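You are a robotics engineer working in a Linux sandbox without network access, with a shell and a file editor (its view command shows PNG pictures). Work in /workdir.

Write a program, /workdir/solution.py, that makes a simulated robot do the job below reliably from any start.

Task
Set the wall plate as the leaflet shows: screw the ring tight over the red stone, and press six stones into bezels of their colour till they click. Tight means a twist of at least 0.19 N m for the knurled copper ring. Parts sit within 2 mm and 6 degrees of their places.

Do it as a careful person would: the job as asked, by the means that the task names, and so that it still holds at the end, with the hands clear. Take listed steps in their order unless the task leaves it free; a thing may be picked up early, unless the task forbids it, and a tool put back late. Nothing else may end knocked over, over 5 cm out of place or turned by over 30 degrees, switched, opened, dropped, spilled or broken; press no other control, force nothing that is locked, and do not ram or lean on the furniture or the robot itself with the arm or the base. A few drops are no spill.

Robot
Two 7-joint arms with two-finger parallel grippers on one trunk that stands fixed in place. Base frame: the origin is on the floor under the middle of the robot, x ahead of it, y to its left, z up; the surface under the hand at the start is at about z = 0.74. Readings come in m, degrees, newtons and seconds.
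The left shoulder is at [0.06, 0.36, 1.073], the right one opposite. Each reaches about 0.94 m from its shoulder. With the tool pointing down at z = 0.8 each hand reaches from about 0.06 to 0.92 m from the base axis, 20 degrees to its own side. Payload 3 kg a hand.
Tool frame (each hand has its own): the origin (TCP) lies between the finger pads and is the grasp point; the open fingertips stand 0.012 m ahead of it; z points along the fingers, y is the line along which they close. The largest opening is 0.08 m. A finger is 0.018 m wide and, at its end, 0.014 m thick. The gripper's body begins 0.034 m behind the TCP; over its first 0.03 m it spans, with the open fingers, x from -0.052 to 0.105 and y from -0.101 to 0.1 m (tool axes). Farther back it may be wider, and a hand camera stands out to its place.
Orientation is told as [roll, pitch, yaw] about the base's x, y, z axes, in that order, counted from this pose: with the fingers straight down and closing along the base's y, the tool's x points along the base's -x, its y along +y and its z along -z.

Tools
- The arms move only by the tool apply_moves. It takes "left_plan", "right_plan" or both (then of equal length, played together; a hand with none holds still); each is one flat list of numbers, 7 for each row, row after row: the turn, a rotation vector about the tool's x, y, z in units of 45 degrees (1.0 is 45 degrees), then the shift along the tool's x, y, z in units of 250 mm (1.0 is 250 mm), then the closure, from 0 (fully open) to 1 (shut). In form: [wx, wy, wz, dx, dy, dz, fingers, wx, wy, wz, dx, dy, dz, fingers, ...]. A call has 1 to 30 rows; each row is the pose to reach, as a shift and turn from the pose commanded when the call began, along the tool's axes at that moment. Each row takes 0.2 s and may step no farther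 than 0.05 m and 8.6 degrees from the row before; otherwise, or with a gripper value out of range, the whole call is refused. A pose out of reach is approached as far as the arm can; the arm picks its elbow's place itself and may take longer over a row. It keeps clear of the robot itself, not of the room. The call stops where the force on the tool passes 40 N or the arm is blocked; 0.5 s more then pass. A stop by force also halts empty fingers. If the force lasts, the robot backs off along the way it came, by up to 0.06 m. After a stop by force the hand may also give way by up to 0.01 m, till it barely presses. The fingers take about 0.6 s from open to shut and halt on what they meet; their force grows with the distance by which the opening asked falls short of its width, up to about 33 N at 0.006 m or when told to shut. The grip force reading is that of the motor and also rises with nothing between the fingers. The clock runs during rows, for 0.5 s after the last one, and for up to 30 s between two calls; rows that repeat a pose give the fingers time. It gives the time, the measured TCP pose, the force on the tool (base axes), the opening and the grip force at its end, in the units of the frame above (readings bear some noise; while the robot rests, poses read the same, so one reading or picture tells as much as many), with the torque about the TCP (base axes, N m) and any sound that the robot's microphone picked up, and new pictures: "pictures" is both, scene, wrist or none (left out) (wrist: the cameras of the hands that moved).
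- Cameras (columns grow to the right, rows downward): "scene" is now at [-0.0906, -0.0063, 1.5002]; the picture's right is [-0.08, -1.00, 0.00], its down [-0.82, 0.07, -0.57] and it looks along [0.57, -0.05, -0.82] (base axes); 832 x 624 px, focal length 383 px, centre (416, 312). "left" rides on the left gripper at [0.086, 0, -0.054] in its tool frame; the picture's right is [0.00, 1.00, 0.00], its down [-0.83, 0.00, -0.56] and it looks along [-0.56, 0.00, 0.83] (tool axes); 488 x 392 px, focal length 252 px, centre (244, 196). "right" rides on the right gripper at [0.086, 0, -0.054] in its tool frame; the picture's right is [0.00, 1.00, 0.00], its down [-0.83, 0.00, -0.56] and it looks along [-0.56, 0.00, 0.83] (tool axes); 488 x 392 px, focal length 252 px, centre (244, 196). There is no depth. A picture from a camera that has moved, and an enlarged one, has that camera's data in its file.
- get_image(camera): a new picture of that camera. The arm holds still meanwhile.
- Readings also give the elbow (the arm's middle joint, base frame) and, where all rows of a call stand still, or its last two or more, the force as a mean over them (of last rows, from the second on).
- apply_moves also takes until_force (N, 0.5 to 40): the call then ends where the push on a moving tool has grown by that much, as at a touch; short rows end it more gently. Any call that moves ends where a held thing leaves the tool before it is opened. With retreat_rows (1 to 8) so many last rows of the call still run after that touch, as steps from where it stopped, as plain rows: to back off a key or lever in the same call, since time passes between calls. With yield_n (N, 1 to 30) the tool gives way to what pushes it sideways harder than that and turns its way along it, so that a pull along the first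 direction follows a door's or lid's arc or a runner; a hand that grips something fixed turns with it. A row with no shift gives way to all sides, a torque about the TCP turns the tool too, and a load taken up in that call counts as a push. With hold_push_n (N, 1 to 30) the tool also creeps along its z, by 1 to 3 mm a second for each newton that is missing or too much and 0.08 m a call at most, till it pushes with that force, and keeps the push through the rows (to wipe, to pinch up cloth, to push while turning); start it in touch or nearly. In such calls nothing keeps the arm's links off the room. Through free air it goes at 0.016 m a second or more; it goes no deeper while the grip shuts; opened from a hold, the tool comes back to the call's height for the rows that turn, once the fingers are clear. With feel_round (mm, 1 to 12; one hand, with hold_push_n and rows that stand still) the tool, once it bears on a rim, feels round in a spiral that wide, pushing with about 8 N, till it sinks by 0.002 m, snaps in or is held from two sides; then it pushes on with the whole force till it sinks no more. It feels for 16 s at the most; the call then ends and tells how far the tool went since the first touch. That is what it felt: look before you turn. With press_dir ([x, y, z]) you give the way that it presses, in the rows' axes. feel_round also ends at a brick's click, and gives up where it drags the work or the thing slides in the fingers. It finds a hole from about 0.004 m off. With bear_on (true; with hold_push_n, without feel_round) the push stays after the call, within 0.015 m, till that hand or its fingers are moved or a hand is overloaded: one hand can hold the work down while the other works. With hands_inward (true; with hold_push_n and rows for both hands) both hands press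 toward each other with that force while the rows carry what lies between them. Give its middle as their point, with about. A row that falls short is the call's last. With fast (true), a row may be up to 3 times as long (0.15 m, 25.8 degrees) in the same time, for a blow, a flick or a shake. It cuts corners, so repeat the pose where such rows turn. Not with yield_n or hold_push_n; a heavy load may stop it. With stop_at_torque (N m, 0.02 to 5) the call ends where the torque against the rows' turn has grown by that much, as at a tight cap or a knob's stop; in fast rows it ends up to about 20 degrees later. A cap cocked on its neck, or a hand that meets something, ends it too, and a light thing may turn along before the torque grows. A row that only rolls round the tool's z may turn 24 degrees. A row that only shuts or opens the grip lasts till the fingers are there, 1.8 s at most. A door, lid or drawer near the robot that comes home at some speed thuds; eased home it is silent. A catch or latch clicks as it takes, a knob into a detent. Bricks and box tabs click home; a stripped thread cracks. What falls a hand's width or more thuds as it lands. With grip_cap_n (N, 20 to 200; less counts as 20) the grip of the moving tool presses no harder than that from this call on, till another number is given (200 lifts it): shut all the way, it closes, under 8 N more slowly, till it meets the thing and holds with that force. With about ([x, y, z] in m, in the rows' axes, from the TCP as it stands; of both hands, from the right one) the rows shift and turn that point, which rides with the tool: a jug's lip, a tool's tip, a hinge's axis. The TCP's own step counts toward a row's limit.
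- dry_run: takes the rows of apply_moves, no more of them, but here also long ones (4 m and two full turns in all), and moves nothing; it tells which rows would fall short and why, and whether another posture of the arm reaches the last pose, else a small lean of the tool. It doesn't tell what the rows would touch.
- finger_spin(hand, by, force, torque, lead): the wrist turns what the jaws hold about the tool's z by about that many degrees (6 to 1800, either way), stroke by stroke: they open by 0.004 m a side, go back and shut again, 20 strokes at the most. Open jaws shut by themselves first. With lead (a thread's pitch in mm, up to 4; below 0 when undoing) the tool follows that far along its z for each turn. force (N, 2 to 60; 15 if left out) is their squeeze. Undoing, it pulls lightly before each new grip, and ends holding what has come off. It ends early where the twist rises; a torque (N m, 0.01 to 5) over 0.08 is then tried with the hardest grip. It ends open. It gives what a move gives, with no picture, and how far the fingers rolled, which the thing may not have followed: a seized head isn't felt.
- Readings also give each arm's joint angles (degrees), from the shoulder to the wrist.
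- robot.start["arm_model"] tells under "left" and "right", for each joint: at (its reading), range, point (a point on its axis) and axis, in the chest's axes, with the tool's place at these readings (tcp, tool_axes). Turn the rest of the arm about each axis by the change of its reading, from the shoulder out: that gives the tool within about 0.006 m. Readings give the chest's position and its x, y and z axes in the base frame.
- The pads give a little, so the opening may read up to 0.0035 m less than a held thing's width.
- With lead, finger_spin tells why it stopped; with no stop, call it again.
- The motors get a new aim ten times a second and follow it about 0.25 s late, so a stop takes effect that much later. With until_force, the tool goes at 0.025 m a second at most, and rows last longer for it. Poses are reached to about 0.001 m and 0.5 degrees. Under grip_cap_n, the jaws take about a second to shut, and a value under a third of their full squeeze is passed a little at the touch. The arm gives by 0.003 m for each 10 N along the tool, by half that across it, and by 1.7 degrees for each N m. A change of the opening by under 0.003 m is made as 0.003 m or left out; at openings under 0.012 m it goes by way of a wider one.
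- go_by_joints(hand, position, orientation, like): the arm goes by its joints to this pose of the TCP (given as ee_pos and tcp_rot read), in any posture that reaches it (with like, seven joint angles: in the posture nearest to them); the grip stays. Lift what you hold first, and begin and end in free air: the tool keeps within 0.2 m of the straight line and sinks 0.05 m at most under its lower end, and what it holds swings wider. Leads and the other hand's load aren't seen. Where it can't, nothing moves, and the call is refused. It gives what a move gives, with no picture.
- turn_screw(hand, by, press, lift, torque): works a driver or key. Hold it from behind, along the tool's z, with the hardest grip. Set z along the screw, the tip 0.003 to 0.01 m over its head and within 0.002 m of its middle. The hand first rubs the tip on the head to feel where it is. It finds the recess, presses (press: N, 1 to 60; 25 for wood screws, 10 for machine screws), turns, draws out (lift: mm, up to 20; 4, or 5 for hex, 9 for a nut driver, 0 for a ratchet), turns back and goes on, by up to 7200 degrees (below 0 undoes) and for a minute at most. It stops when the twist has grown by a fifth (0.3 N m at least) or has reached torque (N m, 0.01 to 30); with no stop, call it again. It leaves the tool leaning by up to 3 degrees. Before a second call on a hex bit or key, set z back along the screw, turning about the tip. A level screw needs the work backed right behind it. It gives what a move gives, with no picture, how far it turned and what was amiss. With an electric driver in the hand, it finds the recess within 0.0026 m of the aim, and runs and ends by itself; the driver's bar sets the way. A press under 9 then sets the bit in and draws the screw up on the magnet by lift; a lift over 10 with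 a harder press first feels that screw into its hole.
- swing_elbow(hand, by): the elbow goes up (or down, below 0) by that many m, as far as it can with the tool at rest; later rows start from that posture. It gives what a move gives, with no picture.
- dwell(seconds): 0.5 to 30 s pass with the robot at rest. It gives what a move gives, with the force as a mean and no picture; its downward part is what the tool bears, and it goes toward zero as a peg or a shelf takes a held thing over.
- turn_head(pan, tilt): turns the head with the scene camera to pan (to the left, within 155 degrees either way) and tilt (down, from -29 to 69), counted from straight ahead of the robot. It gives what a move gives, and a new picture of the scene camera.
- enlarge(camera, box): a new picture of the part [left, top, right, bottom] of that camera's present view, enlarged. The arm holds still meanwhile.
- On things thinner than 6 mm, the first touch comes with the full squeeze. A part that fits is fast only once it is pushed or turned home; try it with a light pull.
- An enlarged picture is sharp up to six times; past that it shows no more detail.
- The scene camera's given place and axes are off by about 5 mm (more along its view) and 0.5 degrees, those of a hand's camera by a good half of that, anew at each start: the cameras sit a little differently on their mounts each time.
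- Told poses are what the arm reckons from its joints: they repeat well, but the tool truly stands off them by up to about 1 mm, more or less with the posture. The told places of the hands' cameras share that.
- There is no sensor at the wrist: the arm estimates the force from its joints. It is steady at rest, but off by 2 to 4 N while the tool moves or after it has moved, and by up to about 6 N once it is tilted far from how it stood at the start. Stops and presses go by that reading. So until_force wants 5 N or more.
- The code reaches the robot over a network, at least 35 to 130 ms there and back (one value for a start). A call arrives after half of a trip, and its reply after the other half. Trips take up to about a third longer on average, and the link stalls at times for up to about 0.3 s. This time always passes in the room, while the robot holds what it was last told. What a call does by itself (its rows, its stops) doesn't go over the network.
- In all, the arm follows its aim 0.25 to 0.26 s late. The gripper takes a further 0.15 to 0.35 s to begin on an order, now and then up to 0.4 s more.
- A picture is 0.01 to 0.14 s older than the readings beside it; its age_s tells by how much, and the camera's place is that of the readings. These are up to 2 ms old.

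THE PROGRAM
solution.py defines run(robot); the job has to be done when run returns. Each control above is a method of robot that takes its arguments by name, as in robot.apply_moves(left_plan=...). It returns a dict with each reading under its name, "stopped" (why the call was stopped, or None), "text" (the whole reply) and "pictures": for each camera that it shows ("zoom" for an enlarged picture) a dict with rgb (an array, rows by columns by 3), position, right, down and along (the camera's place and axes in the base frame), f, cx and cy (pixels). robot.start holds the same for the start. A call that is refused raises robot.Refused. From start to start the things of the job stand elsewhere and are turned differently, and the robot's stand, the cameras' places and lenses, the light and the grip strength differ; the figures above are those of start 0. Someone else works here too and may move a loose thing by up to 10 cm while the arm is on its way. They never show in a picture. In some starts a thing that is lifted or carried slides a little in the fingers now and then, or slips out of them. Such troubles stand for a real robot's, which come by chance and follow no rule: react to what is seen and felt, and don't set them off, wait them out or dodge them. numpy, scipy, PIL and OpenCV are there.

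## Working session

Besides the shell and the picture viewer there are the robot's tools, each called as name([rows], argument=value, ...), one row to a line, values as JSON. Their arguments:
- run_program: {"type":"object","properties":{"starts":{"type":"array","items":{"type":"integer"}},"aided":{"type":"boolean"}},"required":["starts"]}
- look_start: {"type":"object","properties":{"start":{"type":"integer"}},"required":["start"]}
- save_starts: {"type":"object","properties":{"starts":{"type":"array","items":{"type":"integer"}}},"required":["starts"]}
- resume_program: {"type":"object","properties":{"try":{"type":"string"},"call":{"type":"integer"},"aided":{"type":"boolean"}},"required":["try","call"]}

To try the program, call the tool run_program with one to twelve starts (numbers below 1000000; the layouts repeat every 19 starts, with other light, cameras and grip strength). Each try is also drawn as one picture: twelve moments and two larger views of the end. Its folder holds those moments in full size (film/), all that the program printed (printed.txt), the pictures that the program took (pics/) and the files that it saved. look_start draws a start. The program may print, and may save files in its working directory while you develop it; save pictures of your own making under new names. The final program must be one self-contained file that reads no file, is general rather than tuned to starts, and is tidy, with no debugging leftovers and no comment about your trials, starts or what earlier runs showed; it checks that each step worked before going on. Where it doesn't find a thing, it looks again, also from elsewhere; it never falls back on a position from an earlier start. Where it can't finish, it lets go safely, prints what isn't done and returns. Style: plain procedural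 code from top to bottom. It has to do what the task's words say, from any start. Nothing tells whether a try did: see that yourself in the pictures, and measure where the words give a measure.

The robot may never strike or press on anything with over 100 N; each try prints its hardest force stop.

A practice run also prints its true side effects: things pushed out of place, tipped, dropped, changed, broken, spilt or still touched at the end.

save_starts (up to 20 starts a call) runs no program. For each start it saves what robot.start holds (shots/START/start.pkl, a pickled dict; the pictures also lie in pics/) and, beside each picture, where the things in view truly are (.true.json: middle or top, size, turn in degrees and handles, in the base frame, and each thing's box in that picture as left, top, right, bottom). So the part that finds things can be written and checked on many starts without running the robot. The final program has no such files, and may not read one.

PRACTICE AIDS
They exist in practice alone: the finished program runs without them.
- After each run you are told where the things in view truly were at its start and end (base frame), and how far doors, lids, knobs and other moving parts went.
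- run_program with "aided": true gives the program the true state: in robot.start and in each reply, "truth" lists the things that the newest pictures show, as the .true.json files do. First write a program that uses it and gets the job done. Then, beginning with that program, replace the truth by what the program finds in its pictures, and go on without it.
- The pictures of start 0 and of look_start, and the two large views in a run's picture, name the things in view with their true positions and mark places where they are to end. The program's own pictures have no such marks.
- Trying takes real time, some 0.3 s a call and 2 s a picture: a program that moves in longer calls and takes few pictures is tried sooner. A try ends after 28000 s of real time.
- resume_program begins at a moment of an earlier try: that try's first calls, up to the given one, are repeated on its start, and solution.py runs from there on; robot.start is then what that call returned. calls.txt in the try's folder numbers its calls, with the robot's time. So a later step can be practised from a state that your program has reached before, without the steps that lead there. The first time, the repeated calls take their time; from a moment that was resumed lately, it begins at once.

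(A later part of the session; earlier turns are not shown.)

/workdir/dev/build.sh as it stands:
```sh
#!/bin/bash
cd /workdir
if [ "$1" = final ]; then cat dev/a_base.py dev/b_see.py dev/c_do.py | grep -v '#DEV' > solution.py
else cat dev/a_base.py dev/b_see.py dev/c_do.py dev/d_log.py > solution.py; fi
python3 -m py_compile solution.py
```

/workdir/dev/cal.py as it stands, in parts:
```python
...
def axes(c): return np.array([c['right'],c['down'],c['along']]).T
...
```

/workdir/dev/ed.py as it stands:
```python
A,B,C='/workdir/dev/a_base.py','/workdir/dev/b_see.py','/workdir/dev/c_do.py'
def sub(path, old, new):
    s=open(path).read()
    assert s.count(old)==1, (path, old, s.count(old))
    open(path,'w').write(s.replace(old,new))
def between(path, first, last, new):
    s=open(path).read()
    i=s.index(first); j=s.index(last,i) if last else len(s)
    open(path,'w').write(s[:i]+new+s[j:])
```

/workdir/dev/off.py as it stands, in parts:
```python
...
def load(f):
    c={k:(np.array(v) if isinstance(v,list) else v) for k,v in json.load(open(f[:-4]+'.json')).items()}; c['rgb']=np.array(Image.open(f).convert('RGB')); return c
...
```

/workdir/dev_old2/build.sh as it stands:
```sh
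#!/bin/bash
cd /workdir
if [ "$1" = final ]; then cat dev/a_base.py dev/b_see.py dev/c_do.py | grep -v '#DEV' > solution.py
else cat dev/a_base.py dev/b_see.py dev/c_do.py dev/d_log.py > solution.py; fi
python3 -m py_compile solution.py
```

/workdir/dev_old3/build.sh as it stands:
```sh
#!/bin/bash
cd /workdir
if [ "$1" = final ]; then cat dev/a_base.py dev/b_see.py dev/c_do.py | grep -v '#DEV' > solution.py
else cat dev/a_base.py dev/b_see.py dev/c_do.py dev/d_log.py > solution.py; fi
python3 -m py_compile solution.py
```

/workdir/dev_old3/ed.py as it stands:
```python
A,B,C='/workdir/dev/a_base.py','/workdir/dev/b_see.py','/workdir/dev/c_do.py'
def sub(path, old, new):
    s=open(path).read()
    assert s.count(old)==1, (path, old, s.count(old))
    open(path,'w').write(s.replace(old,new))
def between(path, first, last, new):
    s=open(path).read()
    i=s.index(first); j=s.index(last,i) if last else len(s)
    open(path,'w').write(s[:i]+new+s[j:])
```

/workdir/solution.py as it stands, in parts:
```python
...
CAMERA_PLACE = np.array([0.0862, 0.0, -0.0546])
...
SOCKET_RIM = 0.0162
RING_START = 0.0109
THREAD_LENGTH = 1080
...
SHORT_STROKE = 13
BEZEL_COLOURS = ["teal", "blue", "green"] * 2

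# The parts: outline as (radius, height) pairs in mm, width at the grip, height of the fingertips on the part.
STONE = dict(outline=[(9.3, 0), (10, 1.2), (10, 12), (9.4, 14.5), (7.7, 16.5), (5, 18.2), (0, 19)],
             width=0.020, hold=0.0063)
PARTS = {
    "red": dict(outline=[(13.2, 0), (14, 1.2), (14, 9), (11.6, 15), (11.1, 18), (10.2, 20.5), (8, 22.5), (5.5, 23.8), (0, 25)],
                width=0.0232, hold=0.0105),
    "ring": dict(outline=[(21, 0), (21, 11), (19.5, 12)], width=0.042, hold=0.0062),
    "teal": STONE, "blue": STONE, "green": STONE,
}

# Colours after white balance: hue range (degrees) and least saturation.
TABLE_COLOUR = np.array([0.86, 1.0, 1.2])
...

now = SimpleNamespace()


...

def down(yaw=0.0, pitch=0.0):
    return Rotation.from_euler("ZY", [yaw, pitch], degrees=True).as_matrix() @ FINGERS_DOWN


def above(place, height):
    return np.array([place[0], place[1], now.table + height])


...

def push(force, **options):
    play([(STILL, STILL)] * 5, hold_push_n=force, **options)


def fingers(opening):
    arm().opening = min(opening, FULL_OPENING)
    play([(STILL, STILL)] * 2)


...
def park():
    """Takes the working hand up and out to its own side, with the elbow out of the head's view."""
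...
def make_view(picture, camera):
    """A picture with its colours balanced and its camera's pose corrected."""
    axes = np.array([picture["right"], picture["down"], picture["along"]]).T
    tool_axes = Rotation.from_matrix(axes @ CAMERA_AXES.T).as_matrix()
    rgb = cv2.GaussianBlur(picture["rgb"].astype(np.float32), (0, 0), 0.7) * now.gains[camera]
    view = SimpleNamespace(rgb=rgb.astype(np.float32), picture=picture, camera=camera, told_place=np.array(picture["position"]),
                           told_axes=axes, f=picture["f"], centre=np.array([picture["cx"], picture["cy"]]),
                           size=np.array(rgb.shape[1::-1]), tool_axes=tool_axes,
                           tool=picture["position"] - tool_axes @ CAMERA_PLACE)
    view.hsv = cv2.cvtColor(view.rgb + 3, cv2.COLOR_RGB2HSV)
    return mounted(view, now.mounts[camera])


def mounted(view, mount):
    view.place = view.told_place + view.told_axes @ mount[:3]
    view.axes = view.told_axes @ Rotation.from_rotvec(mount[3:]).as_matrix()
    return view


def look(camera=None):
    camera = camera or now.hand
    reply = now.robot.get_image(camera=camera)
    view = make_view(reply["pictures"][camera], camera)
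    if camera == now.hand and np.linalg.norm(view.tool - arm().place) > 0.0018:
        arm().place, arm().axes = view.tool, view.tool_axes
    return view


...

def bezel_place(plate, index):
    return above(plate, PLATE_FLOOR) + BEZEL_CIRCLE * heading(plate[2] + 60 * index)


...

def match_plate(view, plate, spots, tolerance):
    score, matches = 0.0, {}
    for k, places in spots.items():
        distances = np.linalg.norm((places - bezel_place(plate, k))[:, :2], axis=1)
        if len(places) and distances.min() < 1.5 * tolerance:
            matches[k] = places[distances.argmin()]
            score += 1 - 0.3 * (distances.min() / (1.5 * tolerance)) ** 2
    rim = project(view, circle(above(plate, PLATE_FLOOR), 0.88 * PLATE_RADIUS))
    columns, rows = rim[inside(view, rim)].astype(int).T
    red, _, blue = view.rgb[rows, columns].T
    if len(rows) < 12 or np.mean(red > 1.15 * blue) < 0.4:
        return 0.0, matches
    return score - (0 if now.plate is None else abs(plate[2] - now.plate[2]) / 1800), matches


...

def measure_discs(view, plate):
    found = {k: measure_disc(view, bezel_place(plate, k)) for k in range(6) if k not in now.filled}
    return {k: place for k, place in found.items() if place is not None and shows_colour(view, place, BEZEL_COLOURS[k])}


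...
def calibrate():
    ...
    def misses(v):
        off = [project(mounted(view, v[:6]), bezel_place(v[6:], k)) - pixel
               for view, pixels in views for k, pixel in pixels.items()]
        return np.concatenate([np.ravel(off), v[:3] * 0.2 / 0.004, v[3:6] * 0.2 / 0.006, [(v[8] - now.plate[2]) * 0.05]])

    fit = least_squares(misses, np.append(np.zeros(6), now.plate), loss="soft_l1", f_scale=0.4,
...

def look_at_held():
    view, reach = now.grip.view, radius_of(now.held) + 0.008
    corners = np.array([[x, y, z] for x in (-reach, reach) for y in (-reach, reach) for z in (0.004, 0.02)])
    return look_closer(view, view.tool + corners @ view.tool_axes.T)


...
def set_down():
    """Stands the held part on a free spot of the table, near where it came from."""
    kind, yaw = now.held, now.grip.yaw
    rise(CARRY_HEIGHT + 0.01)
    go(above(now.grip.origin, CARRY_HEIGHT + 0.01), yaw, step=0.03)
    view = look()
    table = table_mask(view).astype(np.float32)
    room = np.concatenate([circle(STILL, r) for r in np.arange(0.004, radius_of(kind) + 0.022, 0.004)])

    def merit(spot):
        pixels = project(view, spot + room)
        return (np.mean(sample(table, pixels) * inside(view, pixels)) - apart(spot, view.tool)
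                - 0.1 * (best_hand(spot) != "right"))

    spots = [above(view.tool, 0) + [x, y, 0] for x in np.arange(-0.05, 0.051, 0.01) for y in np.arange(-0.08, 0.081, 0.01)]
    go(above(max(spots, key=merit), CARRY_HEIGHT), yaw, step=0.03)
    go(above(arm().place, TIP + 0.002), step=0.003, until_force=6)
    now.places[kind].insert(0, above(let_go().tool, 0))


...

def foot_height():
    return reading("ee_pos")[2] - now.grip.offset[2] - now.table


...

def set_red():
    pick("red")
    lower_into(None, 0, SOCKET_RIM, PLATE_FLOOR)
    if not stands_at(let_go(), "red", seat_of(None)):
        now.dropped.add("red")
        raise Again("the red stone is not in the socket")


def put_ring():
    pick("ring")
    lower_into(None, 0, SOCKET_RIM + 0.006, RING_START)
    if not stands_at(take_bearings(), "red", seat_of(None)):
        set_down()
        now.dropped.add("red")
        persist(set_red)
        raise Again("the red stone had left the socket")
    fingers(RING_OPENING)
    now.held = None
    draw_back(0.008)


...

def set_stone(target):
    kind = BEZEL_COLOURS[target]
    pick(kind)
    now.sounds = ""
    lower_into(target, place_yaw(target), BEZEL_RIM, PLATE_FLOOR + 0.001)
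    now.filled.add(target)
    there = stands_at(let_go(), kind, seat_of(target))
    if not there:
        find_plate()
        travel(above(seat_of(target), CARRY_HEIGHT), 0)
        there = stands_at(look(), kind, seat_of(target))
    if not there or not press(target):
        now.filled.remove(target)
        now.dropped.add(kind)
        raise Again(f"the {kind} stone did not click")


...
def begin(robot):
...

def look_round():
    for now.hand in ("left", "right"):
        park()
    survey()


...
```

```bash
cd /workdir && cat > dev/t.py <<'EOF'
from ed import *
between(A, 'STONE = dict(', '# Colours after', '''STONE = dict(width=0.020, hold=0.0063,
             outline=[(9.3, 0), (10, 1.2), (10, 12), (9.4, 14.5), (7.7, 16.5), (5, 18.2), (0, 19)])
RED_STONE = dict(width=0.0232, hold=0.0105,
                 outline=[(13.2, 0), (14, 1.2), (14, 9), (11.6, 15), (11.1, 18), (10.2, 20.5), (8, 22.5), (5.5, 23.8),
                          (0, 25)])
RING = dict(width=0.042, hold=0.0062, outline=[(21, 0), (21, 11), (19.5, 12)])
PARTS = {"red": RED_STONE, "ring": RING, "teal": STONE, "blue": STONE, "green": STONE}

''')
sub(A, "# The parts: outline as (radius, height) pairs in mm, width at the grip, height of the fingertips on the part.",
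       "# The parts: width at the grip, height of the fingertips on the part, outline as (radius, height) pairs in mm.")
between(A, 'RING_START = ', 'BEZEL_COLOURS', '')
sub(A, '''BEZEL_COLOURS = ["teal", "blue", "green"] * 2
''', '''BEZEL_COLOURS = ["teal", "blue", "green"] * 2

# Screwing: the ring's foot at the top of the thread, turns in degrees, the least twist in N m.
RING_START = 0.0109
RING_OPENING = 0.049
THREAD_LENGTH = 1080
LONG_STROKE = 160
SHORT_STROKE = 13
TIGHT = 0.19
''')
sub(A, "now = SimpleNamespace()\n", "# What is known at present; filled in by begin().\nnow = SimpleNamespace()\n")
between(A, '    view = SimpleNamespace(rgb=', '    view.hsv =', '''    view = SimpleNamespace(rgb=rgb.astype(np.float32), size=np.array(rgb.shape[1::-1]), picture=picture, camera=camera,
                           told_place=np.array(picture["position"]), told_axes=axes,
                           f=picture["f"], centre=np.array([picture["cx"], picture["cy"]]),
                           tool=picture["position"] - tool_axes @ CAMERA_PLACE, tool_axes=tool_axes)
''')
sub(B, '''        return np.concatenate([np.ravel(off), v[:3] * 0.2 / 0.004, v[3:6] * 0.2 / 0.006, [(v[8] - now.plate[2]) * 0.05]])
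''', '''        priors = [v[:3] * 0.2 / 0.004, v[3:6] * 0.2 / 0.006, [(v[8] - now.plate[2]) * 0.05]]
        return np.concatenate([np.ravel(off), *priors])
''')
sub(C, '''    spots = [above(view.tool, 0) + [x, y, 0] for x in np.arange(-0.05, 0.051, 0.01) for y in np.arange(-0.08, 0.081, 0.01)]
''', '''    spots = [above(view.tool, 0) + [x, y, 0]
             for x in np.arange(-0.05, 0.051, 0.01) for y in np.arange(-0.08, 0.081, 0.01)]
''')
sub(C, '''    for now.hand in ("left", "right"):
        park()
''', '''    for hand in ("left", "right"):
        now.hand = hand
        park()
''')
def doc(path, head, text):
    sub(path, head + "\n", head + '\n    """' + text + '"""\n')
doc(A, "def down(yaw=0.0, pitch=0.0):", "The tool's axes with the fingers pointing down.")
doc(A, "def push(force, **options):", "Presses along the fingers with that force.")
doc(A, "def mounted(view, mount):", "Corrects the camera's told pose by a shift and a turn in its own axes.")
doc(A, "def look(camera=None):", "A new picture, by default from the working hand's camera.")
doc(B, "def bezel_place(plate, index):", "The middle of a bezel's floor on a plate given as x, y and turn.")
doc(B, "def match_plate(view, plate, spots, tolerance):", "How well a pose of the plate fits the coloured spots and the brass rim, and which spots match.")
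doc(B, "def measure_discs(view, plate):", "The measured places of the empty bezels in sight, by their index.")
doc(C, "def look_at_held():", "An enlarged picture of the part between the fingers.")
doc(C, "def foot_height():", "How high the held part's foot is over the table.")
doc(C, "def set_red():", "Stands the red stone in the socket.")
doc(C, "def put_ring():", "Lays the ring on the socket's thread, over the red stone.")
doc(C, "def set_stone(target):", "Puts a stone of the right colour into that bezel and presses it home.")
doc(C, "def look_round():", "Parks both hands and finds the plate and the parts.")
EOF
python3 dev/t.py && dev/build.sh final && awk 'length>120{print FILENAME": "FNR": "$0}' solution.py; sed -n 1,75p solution.py; sed -n '/^def set_red/,/^def place_yaw/p' solution.py
```

```text
"""Set the wall plate: red stone, copper ring screwed tight, then the teal, blue and green stones."""
from types import SimpleNamespace

import cv2
import numpy as np
from scipy.ndimage import gaussian_filter1d, map_coordinates
from scipy.optimize import least_squares
from scipy.spatial.transform import Rotation

# The robot (m, degrees).
NOMINAL_TABLE = 0.74
TIP = 0.0122
FULL_OPENING = 0.08
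SIDE = {"left": 1, "right": -1}
SHOULDER = {"left": np.array([0.06, 0.36]), "right": np.array([0.06, -0.36])}
FINGERS_DOWN = np.diag([-1.0, 1.0, -1.0])
CAMERA_PLACE = np.array([0.0862, 0.0, -0.0546])
CAMERA_AXES = np.array([[0.0, -0.8268, -0.5625], [1.0, 0.0, 0.0], [0.0, -0.5625, 0.8268]])
UP = np.array([0.0, 0.0, 1.0])
STILL = np.zeros(3)

# The plate; heights count from the table.
PLATE_RADIUS = 0.080
PLATE_FLOOR = 0.0072
BEZEL_CIRCLE = 0.052
BEZEL_BORE = 0.0104
BEZEL_RIM = 0.0121
DISC_RADIUS = 0.007
SOCKET_RIM = 0.0162
BEZEL_COLOURS = ["teal", "blue", "green"] * 2

# Screwing: the ring's foot at the top of the thread, turns in degrees, the least twist in N m.
RING_START = 0.0109
RING_OPENING = 0.049
THREAD_LENGTH = 1080
LONG_STROKE = 160
SHORT_STROKE = 13
TIGHT = 0.19

# The parts: width at the grip, height of the fingertips on the part, outline as (radius, height) pairs in mm.
STONE = dict(width=0.020, hold=0.0063,
             outline=[(9.3, 0), (10, 1.2), (10, 12), (9.4, 14.5), (7.7, 16.5), (5, 18.2), (0, 19)])
RED_STONE = dict(width=0.0232, hold=0.0105,
                 outline=[(13.2, 0), (14, 1.2), (14, 9), (11.6, 15), (11.1, 18), (10.2, 20.5), (8, 22.5), (5.5, 23.8),
                          (0, 25)])
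RING = dict(width=0.042, hold=0.0062, outline=[(21, 0), (21, 11), (19.5, 12)])
PARTS = {"red": RED_STONE, "ring": RING, "teal": STONE, "blue": STONE, "green": STONE}

# Colours after white balance: hue range (degrees) and least saturation.
TABLE_COLOUR = np.array([0.86, 1.0, 1.2])
HUES = {"red": (-25, 8, 0.42), "ring": (8, 27, 0.40), "green": (90, 158, 0.30), "teal": (158, 199, 0.33),
        "blue": (219, 260, 0.42)}

# Heights of the TCP over the table.
LOOK_HEIGHT = 0.10
CARRY_HEIGHT = 0.06
SEARCH_HEIGHT = 0.20

# What is known at present; filled in by begin().
now = SimpleNamespace()


class Stuck(Exception):
    """The job cannot go on."""


    """A step did not work and is to be tried anew."""


# ---------------------------------------------------------------- moving

def heading(degrees):
    return np.array([np.cos(np.radians(degrees)), np.sin(np.radians(degrees)), 0.0])

def set_red():
    """Stands the red stone in the socket."""
    pick("red")
    lower_into(None, 0, SOCKET_RIM, PLATE_FLOOR)
    if not stands_at(let_go(), "red", seat_of(None)):
        now.dropped.add("red")
        raise Again("the red stone is not in the socket")


def put_ring():
    """Lays the ring on the socket's thread, over the red stone."""
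    pick("ring")
    lower_into(None, 0, SOCKET_RIM + 0.006, RING_START)
    if not stands_at(take_bearings(), "red", seat_of(None)):
        set_down()
        now.dropped.add("red")
        persist(set_red)
        raise Again("the red stone had left the socket")
    fingers(RING_OPENING)
    now.held = None
    draw_back(0.008)


def grasp_ring(yaw):
    """Turns the open hand to that yaw and takes a new grip on the ring."""
    roll(reading("tcp_rot")[2] - yaw, 23)
    before = now.plate
    if not measure_plate(take_bearings()) or apart(before, now.plate) > 0.003:
        go_over(None, yaw)
    foot = np.interp(now.turned, [0, THREAD_LENGTH], [RING_START, PLATE_FLOOR])
    if go(above(now.plate, foot + 0.0066 + TIP), yaw, step=0.005, until_force=8):
        raise Again("the fingers met something beside the ring")
    fingers(0.0)
    if not holding("ring"):
        raise Again("the ring was missed")


def turn_ring(degrees):
    """One stroke under a push. Returns the twist that the ring bore at its end.

    The torque reading drifts whenever the arm moves, so the twist is taken as its fall when the fingers open.
    """
    yaw, middle, way = reading("tcp_rot")[2], -20 * SIDE[now.hand], np.sign(degrees)
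    grasp_ring(yaw if abs(yaw - degrees - middle) < LONG_STROKE / 2 else middle + way * LONG_STROKE / 2)
    now.turned += roll(degrees - 4 * way, 12 if abs(degrees) > 60 else 3, hold_push_n=8, stop_at_torque=0.4)
    now.turned += roll(4 * way, 2, hold_push_n=8)
    holding_on = reading("ft_torque")[2]
    fingers(RING_OPENING)
    twist = holding_on - reading("ft_torque")[2]
    draw_back(0.007)
    return twist


def screw_ring():
    """Screws the ring on in long strokes and then in short ones till it is tight; backs off where it binds early."""
    if not now.turned:
        put_ring()
    twists = [0.0]
    for _ in range(40):
        twist = turn_ring(np.clip(THREAD_LENGTH - now.turned, SHORT_STROKE, LONG_STROKE))
        if now.turned > THREAD_LENGTH - 100:
            twists.append(twist)
        elif twist > TIGHT + 0.09:
            turn_ring(-LONG_STROKE)
        if max(twists) > TIGHT + 0.09 or sum(t > TIGHT + 0.03 for t in twists) > 1:
            draw_back(0.03)
            take_bearings()
            print(f"The ring bears a twist of {max(twists):.2f} N m.")
            return
    raise Stuck("the ring did not get tight")


def place_yaw(target):
```

run_program(starts=[29,30,31,32,33,34])

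```text
start 29: the program ran to its end; ended at 332 s after 285 calls; force stops 0; side effects: none; picture: runs/027_start29/film.png
truly, at the start (base frame, m): engraved wall plate middle [0.462, -0.036, 0.748], turned 178.0 degrees; large red stone middle [0.365, -0.191, 0.752], turned -5.0 degrees; teal stone middle [0.466, -0.191, 0.749], turned 80.0 degrees; blue stone middle [0.422, 0.084, 0.749], turned 0.0 degrees; green stone middle [0.343, 0.109, 0.749], turned -10.0 degrees; teal stone middle [0.296, 0.113, 0.749], turned -138.0 degrees; blue stone middle [0.309, -0.023, 0.749], turned 25.0 degrees; green stone middle [0.473, 0.076, 0.749], turned 57.0 degrees; knurled copper ring middle [0.54, 0.167, 0.746], turned -89.0 degrees; round brass pill case middle [0.61, 0.24, 0.749], turned -90.0 degrees; white stone middle [0.555, 0.115, 0.749], turned -90.0 degrees; yellow stone middle [0.485, -0.155, 0.749], turned -90.0 degrees; brown mailer right lid wing middle [0.542, 0.351, 0.741], turned to 0.0 degrees (shut 90.0, open 0.0); wall plate leaflet middle [0.714, -0.02, 0.873], turned -90.0 degrees; brown mailer right back ear middle [0.46, 0.343, 0.741], turned to 0.0 degrees (shut 90.0, open 0.0); polish flask middle [0.625, -0.317, 0.787], turned -90.0 degrees
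truly, at the end (base frame, m): engraved wall plate middle [0.462, -0.036, 0.748], turned 178.0 degrees; large red stone middle [0.462, -0.036, 0.759], turned 75.0 degrees; teal stone middle [0.41, -0.034, 0.756], turned 160.0 degrees; blue stone middle [0.434, -0.08, 0.756], turned 25.0 degrees; green stone middle [0.438, 0.01, 0.756], turned -81.0 degrees; teal stone middle [0.514, -0.038, 0.756], turned -138.0 degrees; blue stone middle [0.489, 0.008, 0.756], turned 70.0 degrees; green stone middle [0.486, -0.082, 0.756], turned -22.0 degrees; knurled copper ring middle [0.462, -0.036, 0.753], turned -86.0 degrees; brown mailer left outer wall middle [0.38, 0.559, 0.741], turned to -0.0 degrees (shut 90.0, open 0.0); brown mailer left wall top middle [0.38, 0.593, 0.741], turned to -0.0 degrees (shut 90.0, open 0.0); brown mailer left inner wall middle [0.38, 0.626, 0.741], turned to -0.0 degrees (shut 90.0, open 0.0); polishing caddy middle [0.42, -0.447, 0.758], turned -90.0 degrees; brown mailer front wall middle [0.298, 0.445, 0.741], turned to 0.0 degrees (shut 90.0, open 0.0); brown mailer middle [0.38, 0.445, 0.741], turned -90.0 degrees; brown mailer left back ear middle [0.46, 0.548, 0.741], turned to 0.0 degrees (shut 90.0, open 0.0)
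truly, parts that move: brown mailer right lid wing turns from 90 (shut) to 0 (open) degrees: 0 at the start, 0 to 0 on the way, 0 at the end; brown mailer right back ear turns from 90 (shut) to 0 (open) degrees: 0 at the start, 0 to 0 on the way, 0 at the end; brown mailer right inner wall turns from 90 (shut) to 0 (open) degrees: -0 at the start, -0 to -0 on the way, -0 at the end; brown mailer right wall top turns from 90 (shut) to 0 (open) degrees: -0 at the start, -0 to -0 on the way, -0 at the end; brown mailer left front ear turns from 90 (shut) to 0 (open) degrees: -0 at the start, -0 to -0 on the way, -0 at the end; brown mailer left outer wall turns from 90 (shut) to 0 (open) degrees: -0 at the start, -0 to -0 on the way, -0 at the end; brown mailer left wall top turns from 90 (shut) to 0 (open) degrees: -0 at the start, -0 to -0 on the way, -0 at the end; brown mailer left inner wall turns from 90 (shut) to 0 (open) degrees: -0 at the start, -0 to -0 on the way, -0 at the end
The ring bears a twist of 0.28 N m.
Done.

start 30: the program ran to its end; ended at 358 s after 294 calls; force stops 0; side effects: none; picture: runs/027_start30/film.png
truly, at the start (base frame, m): engraved wall plate middle [0.601, -0.056, 0.748], turned -90.0 degrees; large red stone middle [0.452, -0.154, 0.752], turned 108.0 degrees; teal stone middle [0.454, 0.141, 0.749], turned -104.0 degrees; blue stone middle [0.66, -0.23, 0.749], turned -125.0 degrees; green stone middle [0.542, 0.1, 0.749], turned -15.0 degrees; teal stone middle [0.419, -0.106, 0.749], turned 86.0 degrees; blue stone middle [0.373, -0.139, 0.749], turned 57.0 degrees; green stone middle [0.519, -0.174, 0.749], turned -117.0 degrees; knurled copper ring middle [0.383, -0.043, 0.746], turned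 -147.0 degrees; brown mailer right back ear middle [0.56, 0.293, 0.741], turned to 0.0 degrees (shut 90.0, open 0.0); yellow stone middle [0.585, -0.205, 0.749], turned -90.0 degrees; brown mailer right lid wing middle [0.642, 0.301, 0.741], turned to 0.0 degrees (shut 90.0, open 0.0); brown mailer right outer wall middle [0.48, 0.281, 0.741], turned to -0.0 degrees (shut 90.0, open 0.0); brown mailer right wall top middle [0.48, 0.247, 0.741], turned to -0.0 degrees (shut 90.0, open 0.0); brown mailer right inner wall middle [0.48, 0.214, 0.741], turned to -0.0 degrees (shut 90.0, open 0.0); brown mailer back wall middle [0.562, 0.395, 0.741], turned to -0.0 degrees (shut 90.0, open 0.0)
truly, at the end (base frame, m): engraved wall plate middle [0.602, -0.055, 0.748], turned -90.0 degrees; large red stone middle [0.602, -0.055, 0.759], turned 138.0 degrees; teal stone middle [0.601, -0.107, 0.756], turned 171.0 degrees; blue stone middle [0.647, -0.081, 0.756], turned -135.0 degrees; green stone middle [0.647, -0.03, 0.756], turned -95.0 degrees; teal stone middle [0.602, -0.003, 0.756], turned 31.0 degrees; blue stone middle [0.557, -0.029, 0.756], turned 57.0 degrees; green stone middle [0.556, -0.081, 0.756], turned -100.0 degrees; knurled copper ring middle [0.602, -0.055, 0.753], turned -164.0 degrees; brown mailer left front ear middle [0.399, 0.498, 0.741], turned to -0.0 degrees (shut 90.0, open 0.0); brown mailer left inner wall middle [0.48, 0.576, 0.741], turned to -0.0 degrees (shut 90.0, open 0.0); brown mailer left wall top middle [0.48, 0.543, 0.741], turned to -0.0 degrees (shut 90.0, open 0.0); brown mailer left outer wall middle [0.48, 0.509, 0.741], turned to -0.0 degrees (shut 90.0, open 0.0); brown mailer front wall middle [0.398, 0.395, 0.741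], turned to 0.0 degrees (shut 90.0, open 0.0); polishing caddy middle [0.52, -0.497, 0.758], turned -90.0 degrees; brown mailer middle [0.48, 0.395, 0.741], turned -90.0 degrees
truly, parts that move: brown mailer right back ear turns from 90 (shut) to 0 (open) degrees: 0 at the start, 0 to 0 on the way, 0 at the end; brown mailer right lid wing turns from 90 (shut) to 0 (open) degrees: 0 at the start, 0 to 0 on the way, 0 at the end; brown mailer right outer wall turns from 90 (shut) to 0 (open) degrees: -0 at the start, -0 to -0 on the way, -0 at the end; brown mailer right wall top turns from 90 (shut) to 0 (open) degrees: -0 at the start, -0 to -0 on the way, -0 at the end; brown mailer right inner wall turns from 90 (shut) to 0 (open) degrees: -0 at the start, -0 to -0 on the way, -0 at the end; brown mailer back wall turns from 90 (shut) to 0 (open) degrees: -0 at the start, -0 to -0 on the way, -0 at the end; brown mailer right front ear turns from 90 (shut) to 0 (open) degrees: -0 at the start, -0 to -0 on the way, -0 at the end; brown mailer left front ear turns from 90 (shut) to 0 (open) degrees: -0 at the start, -0 to -0 on the way, -0 at the end
The ring bears a twist of 0.40 N m.
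Trouble: the green part has moved.
Done.

start 31: the program ran to its end; ended at 359 s after 309 calls; force stops 0; side effects: none; picture: runs/027_start31/film.png
truly, at the start (base frame, m): engraved wall plate middle [0.527, -0.115, 0.748], turned -93.0 degrees; large red stone middle [0.296, -0.164, 0.752], turned 122.0 degrees; teal stone middle [0.317, -0.032, 0.749], turned 85.0 degrees; blue stone middle [0.414, -0.119, 0.749], turned -135.0 degrees; green stone middle [0.345, 0.06, 0.749], turned 2.0 degrees; teal stone middle [0.392, 0.012, 0.749], turned 77.0 degrees; blue stone middle [0.39, -0.22, 0.749], turned -9.0 degrees; green stone middle [0.367, -0.17, 0.749], turned -67.0 degrees; knurled copper ring middle [0.322, -0.277, 0.746], turned -77.0 degrees; yellow stone middle [0.535, -0.255, 0.749], turned -90.0 degrees; polishing caddy middle [0.47, -0.547, 0.758], turned -90.0 degrees; polish flask middle [0.675, -0.417, 0.787], turned -90.0 degrees; brown mailer right inner wall middle [0.43, 0.164, 0.741], turned to -0.0 degrees (shut 90.0, open 0.0); rouge stick middle [0.675, -0.497, 0.775], turned -90.0 degrees; brown mailer right wall top middle [0.43, 0.197, 0.741], turned to -0.0 degrees (shut 90.0, open 0.0); white stone middle [0.605, 0.015, 0.749], turned -90.0 degrees
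truly, at the end (base frame, m): engraved wall plate middle [0.529, -0.115, 0.748], turned -93.0 degrees; large red stone middle [0.53, -0.115, 0.759], turned 122.0 degrees; teal stone middle [0.532, -0.063, 0.756], turned 140.0 degrees; blue stone middle [0.573, -0.143, 0.756], turned -135.0 degrees; green stone middle [0.575, -0.091, 0.756], turned -27.0 degrees; teal stone middle [0.527, -0.167, 0.756], turned 142.0 degrees; blue stone middle [0.485, -0.087, 0.756], turned 60.0 degrees; green stone middle [0.483, -0.139, 0.756], turned -58.0 degrees; knurled copper ring middle [0.529, -0.115, 0.753], turned -54.0 degrees; brown mailer left inner wall middle [0.43, 0.526, 0.741], turned to -0.0 degrees (shut 90.0, open 0.0); brown mailer left front ear middle [0.349, 0.448, 0.741], turned to -0.0 degrees (shut 90.0, open 0.0); polishing caddy middle [0.47, -0.547, 0.758], turned -90.0 degrees; brown mailer left wall top middle [0.43, 0.493, 0.741], turned to -0.0 degrees (shut 90.0, open 0.0); brown mailer left outer wall middle [0.43, 0.459, 0.741], turned to -0.0 degrees (shut 90.0, open 0.0); brown mailer front wall middle [0.348, 0.345, 0.741], turned to 0.0 degrees (shut 90.0, open 0.0); brown mailer left back ear middle [0.51, 0.448, 0.741], turned to 0.0 degrees (shut 90.0, open 0.0)
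truly, parts that move: brown mailer right inner wall turns from 90 (shut) to 0 (open) degrees: -0 at the start, -0 to -0 on the way, -0 at the end; brown mailer right wall top turns from 90 (shut) to 0 (open) degrees: -0 at the start, -0 to -0 on the way, -0 at the end; brown mailer left inner wall turns from 90 (shut) to 0 (open) degrees: -0 at the start, -0 to -0 on the way, -0 at the end; brown mailer left front ear turns from 90 (shut) to 0 (open) degrees: -0 at the start, -0 to -0 on the way, -0 at the end; brown mailer left wall top turns from 90 (shut) to 0 (open) degrees: -0 at the start, -0 to -0 on the way, -0 at the end; brown mailer left outer wall turns from 90 (shut) to 0 (open) degrees: -0 at the start, -0 to -0 on the way, -0 at the end; brown mailer front wall turns from 90 (shut) to 0 (open) degrees: 0 at the start, 0 to 0 on the way, 0 at the end; brown mailer left back ear turns from 90 (shut) to 0 (open) degrees: 0 at the start, 0 to 0 on the way, 0 at the end
The ring bears a twist of 0.36 N m.
Done.

start 32: the program ran to its end; ended at 378 s after 307 calls; force stops 0; side effects: none; picture: runs/027_start32/film.png
truly, at the start (base frame, m): engraved wall plate middle [0.521, -0.017, 0.748], turned 76.0 degrees; large red stone middle [0.365, -0.068, 0.752], turned -89.0 degrees; teal stone middle [0.364, 0.158, 0.749], turned -131.0 degrees; blue stone middle [0.599, -0.194, 0.749], turned 49.0 degrees; green stone middle [0.427, 0.127, 0.749], turned 9.0 degrees; teal stone middle [0.386, -0.136, 0.749], turned 34.0 degrees; blue stone middle [0.469, 0.185, 0.749], turned -172.0 degrees; green stone middle [0.354, 0.011, 0.749], turned 14.0 degrees; knurled copper ring middle [0.315, -0.162, 0.746], turned 134.0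 degrees; brown mailer right back ear middle [0.51, 0.343, 0.741], turned to 0.0 degrees (shut 90.0, open 0.0); brown mailer right lid wing middle [0.592, 0.351, 0.741], turned to 0.0 degrees (shut 90.0, open 0.0); brown mailer right wall top middle [0.43, 0.297, 0.741], turned to -0.0 degrees (shut 90.0, open 0.0); brown mailer right inner wall middle [0.43, 0.264, 0.741], turned to -0.0 degrees (shut 90.0, open 0.0); brown mailer right outer wall middle [0.43, 0.331, 0.741], turned to -0.0 degrees (shut 90.0, open 0.0); round brass pill case middle [0.66, 0.24, 0.749], turned -90.0 degrees; brown mailer back wall middle [0.512, 0.445, 0.741], turned to -0.0 degrees (shut 90.0, open 0.0)
truly, at the end (base frame, m): engraved wall plate middle [0.523, -0.018, 0.748], turned 76.0 degrees; large red stone middle [0.523, -0.018, 0.759], turned -89.0 degrees; teal stone middle [0.51, -0.068, 0.756], turned -104.0 degrees; blue stone middle [0.485, 0.019, 0.756], turned -31.0 degrees; green stone middle [0.573, -0.003, 0.756], turned 39.0 degrees; teal stone middle [0.535, 0.033, 0.756], turned 134.0 degrees; blue stone middle [0.56, -0.054, 0.756], turned 93.0 degrees; green stone middle [0.473, -0.032, 0.756], turned 33.0 degrees; knurled copper ring middle [0.523, -0.018, 0.753], turned 111.0 degrees; brown mailer left front ear middle [0.349, 0.548, 0.741], turned to -0.0 degrees (shut 90.0, open 0.0); brown mailer left outer wall middle [0.43, 0.559, 0.741], turned to -0.0 degrees (shut 90.0, open 0.0); brown mailer left wall top middle [0.43, 0.593, 0.741], turned to -0.0 degrees (shut 90.0, open 0.0); brown mailer front wall middle [0.348, 0.445, 0.741], turned to 0.0 degrees (shut 90.0, open 0.0); brown mailer left inner wall middle [0.43, 0.626, 0.741], turned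 to -0.0 degrees (shut 90.0, open 0.0); polishing caddy middle [0.47, -0.447, 0.758], turned -90.0 degrees; brown mailer middle [0.43, 0.445, 0.741], turned -90.0 degrees
truly, parts that move: brown mailer right back ear turns from 90 (shut) to 0 (open) degrees: 0 at the start, 0 to 0 on the way, 0 at the end; brown mailer right lid wing turns from 90 (shut) to 0 (open) degrees: 0 at the start, 0 to 0 on the way, 0 at the end; brown mailer right wall top turns from 90 (shut) to 0 (open) degrees: -0 at the start, -0 to -0 on the way, -0 at the end; brown mailer right inner wall turns from 90 (shut) to 0 (open) degrees: -0 at the start, -0 to -0 on the way, -0 at the end; brown mailer right outer wall turns from 90 (shut) to 0 (open) degrees: -0 at the start, -0 to -0 on the way, -0 at the end; brown mailer back wall turns from 90 (shut) to 0 (open) degrees: -0 at the start, -0 to -0 on the way, -0 at the end; brown mailer right front ear turns from 90 (shut) to 0 (open) degrees: -0 at the start, -0 to -0 on the way, -0 at the end; brown mailer left front ear turns from 90 (shut) to 0 (open) degrees: -0 at the start, -0 to -0 on the way, -0 at the end
The ring bears a twist of 0.52 N m.
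Trouble: the blue part slid between the fingers.
Done.

start 33: the program ran to its end; ended at 354 s after 293 calls; force stops 0; side effects: none; picture: runs/027_start33/film.png
truly, at the start (base frame, m): engraved wall plate middle [0.497, 0.004, 0.748], turned -92.0 degrees; large red stone middle [0.375, 0.15, 0.752], turned 174.0 degrees; teal stone middle [0.467, 0.143, 0.749], turned 96.0 degrees; blue stone middle [0.335, 0.099, 0.749], turned -152.0 degrees; green stone middle [0.28, 0.087, 0.749], turned -153.0 degrees; teal stone middle [0.31, -0.176, 0.749], turned -124.0 degrees; blue stone middle [0.453, -0.111, 0.749], turned 30.0 degrees; green stone middle [0.379, -0.038, 0.749], turned 112.0 degrees; knurled copper ring middle [0.289, -0.117, 0.746], turned 134.0 degrees; white stone middle [0.555, 0.115, 0.749], turned -90.0 degrees; round brass pill case middle [0.61, 0.24, 0.749], turned -90.0 degrees; brown mailer right inner wall middle [0.38, 0.264, 0.741], turned to -0.0 degrees (shut 90.0, open 0.0); brown mailer right wall top middle [0.38, 0.297, 0.741], turned to -0.0 degrees (shut 90.0, open 0.0); brown mailer right back ear middle [0.46, 0.343, 0.741], turned to 0.0 degrees (shut 90.0, open 0.0); brown mailer right lid wing middle [0.542, 0.351, 0.741], turned to 0.0 degrees (shut 90.0, open 0.0); yellow stone middle [0.485, -0.155, 0.749], turned -90.0 degrees
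truly, at the end (base frame, m): engraved wall plate middle [0.499, 0.004, 0.748], turned -92.0 degrees; large red stone middle [0.499, 0.004, 0.759], turned 83.0 degrees; teal stone middle [0.496, -0.048, 0.756], turned 71.0 degrees; blue stone middle [0.455, 0.032, 0.756], turned -152.0 degrees; green stone middle [0.453, -0.02, 0.756], turned -155.0 degrees; teal stone middle [0.501, 0.056, 0.756], turned -28.0 degrees; blue stone middle [0.542, -0.024, 0.756], turned 90.0 degrees; green stone middle [0.545, 0.028, 0.756], turned 112.0 degrees; knurled copper ring middle [0.499, 0.004, 0.753], turned 144.0 degrees; brown mailer left outer wall middle [0.38, 0.559, 0.741], turned to -0.0 degrees (shut 90.0, open 0.0); brown mailer left wall top middle [0.38, 0.593, 0.741], turned to -0.0 degrees (shut 90.0, open 0.0); polishing caddy middle [0.42, -0.447, 0.758], turned -90.0 degrees; brown mailer left inner wall middle [0.38, 0.626, 0.741], turned to -0.0 degrees (shut 90.0, open 0.0); brown mailer front wall middle [0.298, 0.445, 0.741], turned to 0.0 degrees (shut 90.0, open 0.0); brown mailer middle [0.38, 0.445, 0.741], turned -90.0 degrees; brown mailer left back ear middle [0.46, 0.548, 0.741], turned to 0.0 degrees (shut 90.0, open 0.0)
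truly, parts that move: brown mailer right inner wall turns from 90 (shut) to 0 (open) degrees: -0 at the start, -0 to -0 on the way, -0 at the end; brown mailer right wall top turns from 90 (shut) to 0 (open) degrees: -0 at the start, -0 to -0 on the way, -0 at the end; brown mailer right back ear turns from 90 (shut) to 0 (open) degrees: 0 at the start, 0 to 0 on the way, 0 at the end; brown mailer right lid wing turns from 90 (shut) to 0 (open) degrees: 0 at the start, 0 to 0 on the way, 0 at the end; brown mailer right outer wall turns from 90 (shut) to 0 (open) degrees: -0 at the start, -0 to -0 on the way, -0 at the end; brown mailer left front ear turns from 90 (shut) to 0 (open) degrees: -0 at the start, -0 to -0 on the way, -0 at the end; brown mailer left outer wall turns from 90 (shut) to 0 (open) degrees: -0 at the start, -0 to -0 on the way, -0 at the end; brown mailer left wall top turns from 90 (shut) to 0 (open) degrees: -0 at the start, -0 to -0 on the way, -0 at the end
The ring bears a twist of 0.47 N m.
Trouble: the green part has moved.
Done.

start 34: the program ran to its end; ended at 340 s after 285 calls; force stops 0; side effects: none; picture: runs/027_start34/film.png
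truly, at the start (base frame, m): engraved wall plate middle [0.471, 0.054, 0.748], turned -1.0 degrees; large red stone middle [0.304, 0.16, 0.752], turned 179.0 degrees; teal stone middle [0.38, 0.17, 0.749], turned -21.0 degrees; blue stone middle [0.441, -0.075, 0.749], turned 16.0 degrees; green stone middle [0.284, 0.093, 0.749], turned -81.0 degrees; teal stone middle [0.357, -0.13, 0.749], turned -33.0 degrees; blue stone middle [0.59, -0.042, 0.749], turned -79.0 degrees; green stone middle [0.4, -0.131, 0.749], turned 16.0 degrees; knurled copper ring middle [0.277, -0.072, 0.746], turned -34.0 degrees; polish flask middle [0.625, -0.267, 0.787], turned -90.0 degrees; rouge stick middle [0.625, -0.347, 0.775], turned -90.0 degrees; yellow stone middle [0.485, -0.105, 0.749], turned -90.0 degrees; white stone middle [0.555, 0.165, 0.749], turned -90.0 degrees; round brass pill case middle [0.61, 0.29, 0.749], turned -90.0 degrees; brown mailer right inner wall middle [0.38, 0.314, 0.741], turned to -0.0 degrees (shut 90.0, open 0.0); polishing caddy middle [0.42, -0.397, 0.758], turned -90.0 degrees
truly, at the end (base frame, m): engraved wall plate middle [0.471, 0.054, 0.748], turned -1.0 degrees; large red stone middle [0.471, 0.054, 0.759], turned 140.0 degrees; teal stone middle [0.523, 0.054, 0.756], turned 9.0 degrees; blue stone middle [0.444, 0.01, 0.756], turned 101.0 degrees; green stone middle [0.496, 0.009, 0.756], turned -106.0 degrees; teal stone middle [0.419, 0.055, 0.756], turned -33.0 degrees; blue stone middle [0.497, 0.099, 0.756], turned -54.0 degrees; green stone middle [0.445, 0.1, 0.756], turned 60.0 degrees; knurled copper ring middle [0.471, 0.054, 0.753], turned -43.0 degrees; brown mailer left front ear middle [0.299, 0.597, 0.741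], turned to -0.0 degrees (shut 90.0, open 0.0); brown mailer front wall middle [0.298, 0.495, 0.741], turned to 0.0 degrees (shut 90.0, open 0.0); brown mailer left outer wall middle [0.38, 0.609, 0.741], turned to -0.0 degrees (shut 90.0, open 0.0); brown mailer middle [0.38, 0.495, 0.741], turned -90.0 degrees; brown mailer left wall top middle [0.38, 0.643, 0.741], turned to -0.0 degrees (shut 90.0, open 0.0); brown mailer left inner wall middle [0.38, 0.676, 0.741], turned to -0.0 degrees (shut 90.0, open 0.0); polishing caddy middle [0.42, -0.397, 0.758], turned -90.0 degrees
truly, parts that move: brown mailer right inner wall turns from 90 (shut) to 0 (open) degrees: -0 at the start, -0 to -0 on the way, -0 at the end; brown mailer right wall top turns from 90 (shut) to 0 (open) degrees: -0 at the start, -0 to -0 on the way, -0 at the end; brown mailer left front ear turns from 90 (shut) to 0 (open) degrees: -0 at the start, -0 to -0 on the way, -0 at the end; brown mailer front wall turns from 90 (shut) to 0 (open) degrees: 0 at the start, 0 to 0 on the way, 0 at the end; brown mailer left outer wall turns from 90 (shut) to 0 (open) degrees: -0 at the start, -0 to -0 on the way, -0 at the end; brown mailer left wall top turns from 90 (shut) to 0 (open) degrees: -0 at the start, -0 to -0 on the way, -0 at the end; brown mailer left inner wall turns from 90 (shut) to 0 (open) degrees: -0 at the start, -0 to -0 on the way, -0 at the end; brown mailer left back ear turns from 90 (shut) to 0 (open) degrees: 0 at the start, 0 to 0 on the way, 0 at the end
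The ring bears a twist of 0.42 N m.
Done.
```

```bash
cd /workdir && cp solution.py dev/final_v1.py && cat > dev/ringyaw.py <<'EOF'
# hand yaw at each low close-up (pick) near a given place: python3 dev/ringyaw.py RUNDIR x y startyaw endyaw [plate0 plate1]
import sys, json, glob, numpy as np
d=sys.argv[1]; x,y,a,b=map(float,sys.argv[2:6]); p=[float(v) for v in sys.argv[6:8]] or [0,0]
CA=np.array([[0.0,-0.8268,-0.5625],[1,0,0],[0,-0.5625,0.8268]])
for f in sorted(glob.glob(d+'/pics/*zoom*.json')):
    j=json.load(open(f)); ax=np.array([j['right'],j['down'],j['along']]).T@CA.T
    t=np.array(j['position'])-ax@np.array([0.0862,0,-0.0546])
    if t[2]<0.765 and np.hypot(t[0]-x,t[1]-y)<0.01:
        Y=np.degrees(np.arctan2(-ax[0,1],ax[1,1]))
        print(d.split('/')[-1],'pick yaw',round(Y),'past seat',round((a-Y-b+p[1]-p[0]+180)%360-180))
EOF
ls runs | tail -3; ls runs/027_start29/pics | head -5
```

```text
027_start32
027_start33
027_start34
000_left.json
000_left.png
000_right.json
000_right.png
000_scene.json
```

```bash
cd /workdir && R="python3 dev/ringyaw.py"; $R runs/027_start29 0.54 0.167 -89 -86; $R runs/027_start30 0.383 -0.043 -147 -164; $R runs/027_start31 0.322 -0.277 -77 -54; $R runs/027_start32 0.315 -0.162 134 111; $R runs/027_start33 0.289 -0.117 134 144; $R runs/027_start34 0.277 -0.072 -34 -43; $R runs/026_start25 0.351 -0.144 145 -169;  $R runs/026_start26 0.37 0.061 -115 -114; $R runs/026_start27 0.495 0.228 -79 -121; $R runs/026_start28 0.342 -0.17 -59 -80 -94 -92
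```

```text
027_start29 pick yaw -20 past seat 17
027_start30 pick yaw 0 past seat 17
027_start31 pick yaw -40 past seat 17
027_start32 pick yaw 0 past seat 23
027_start33 pick yaw -30 past seat 20
027_start34 pick yaw -10 past seat 19
026_start25 pick yaw -60 past seat 14
026_start26 pick yaw -20 past seat 19
026_start27 pick yaw 30 past seat 12
026_start28 pick yaw 0 past seat 23
```

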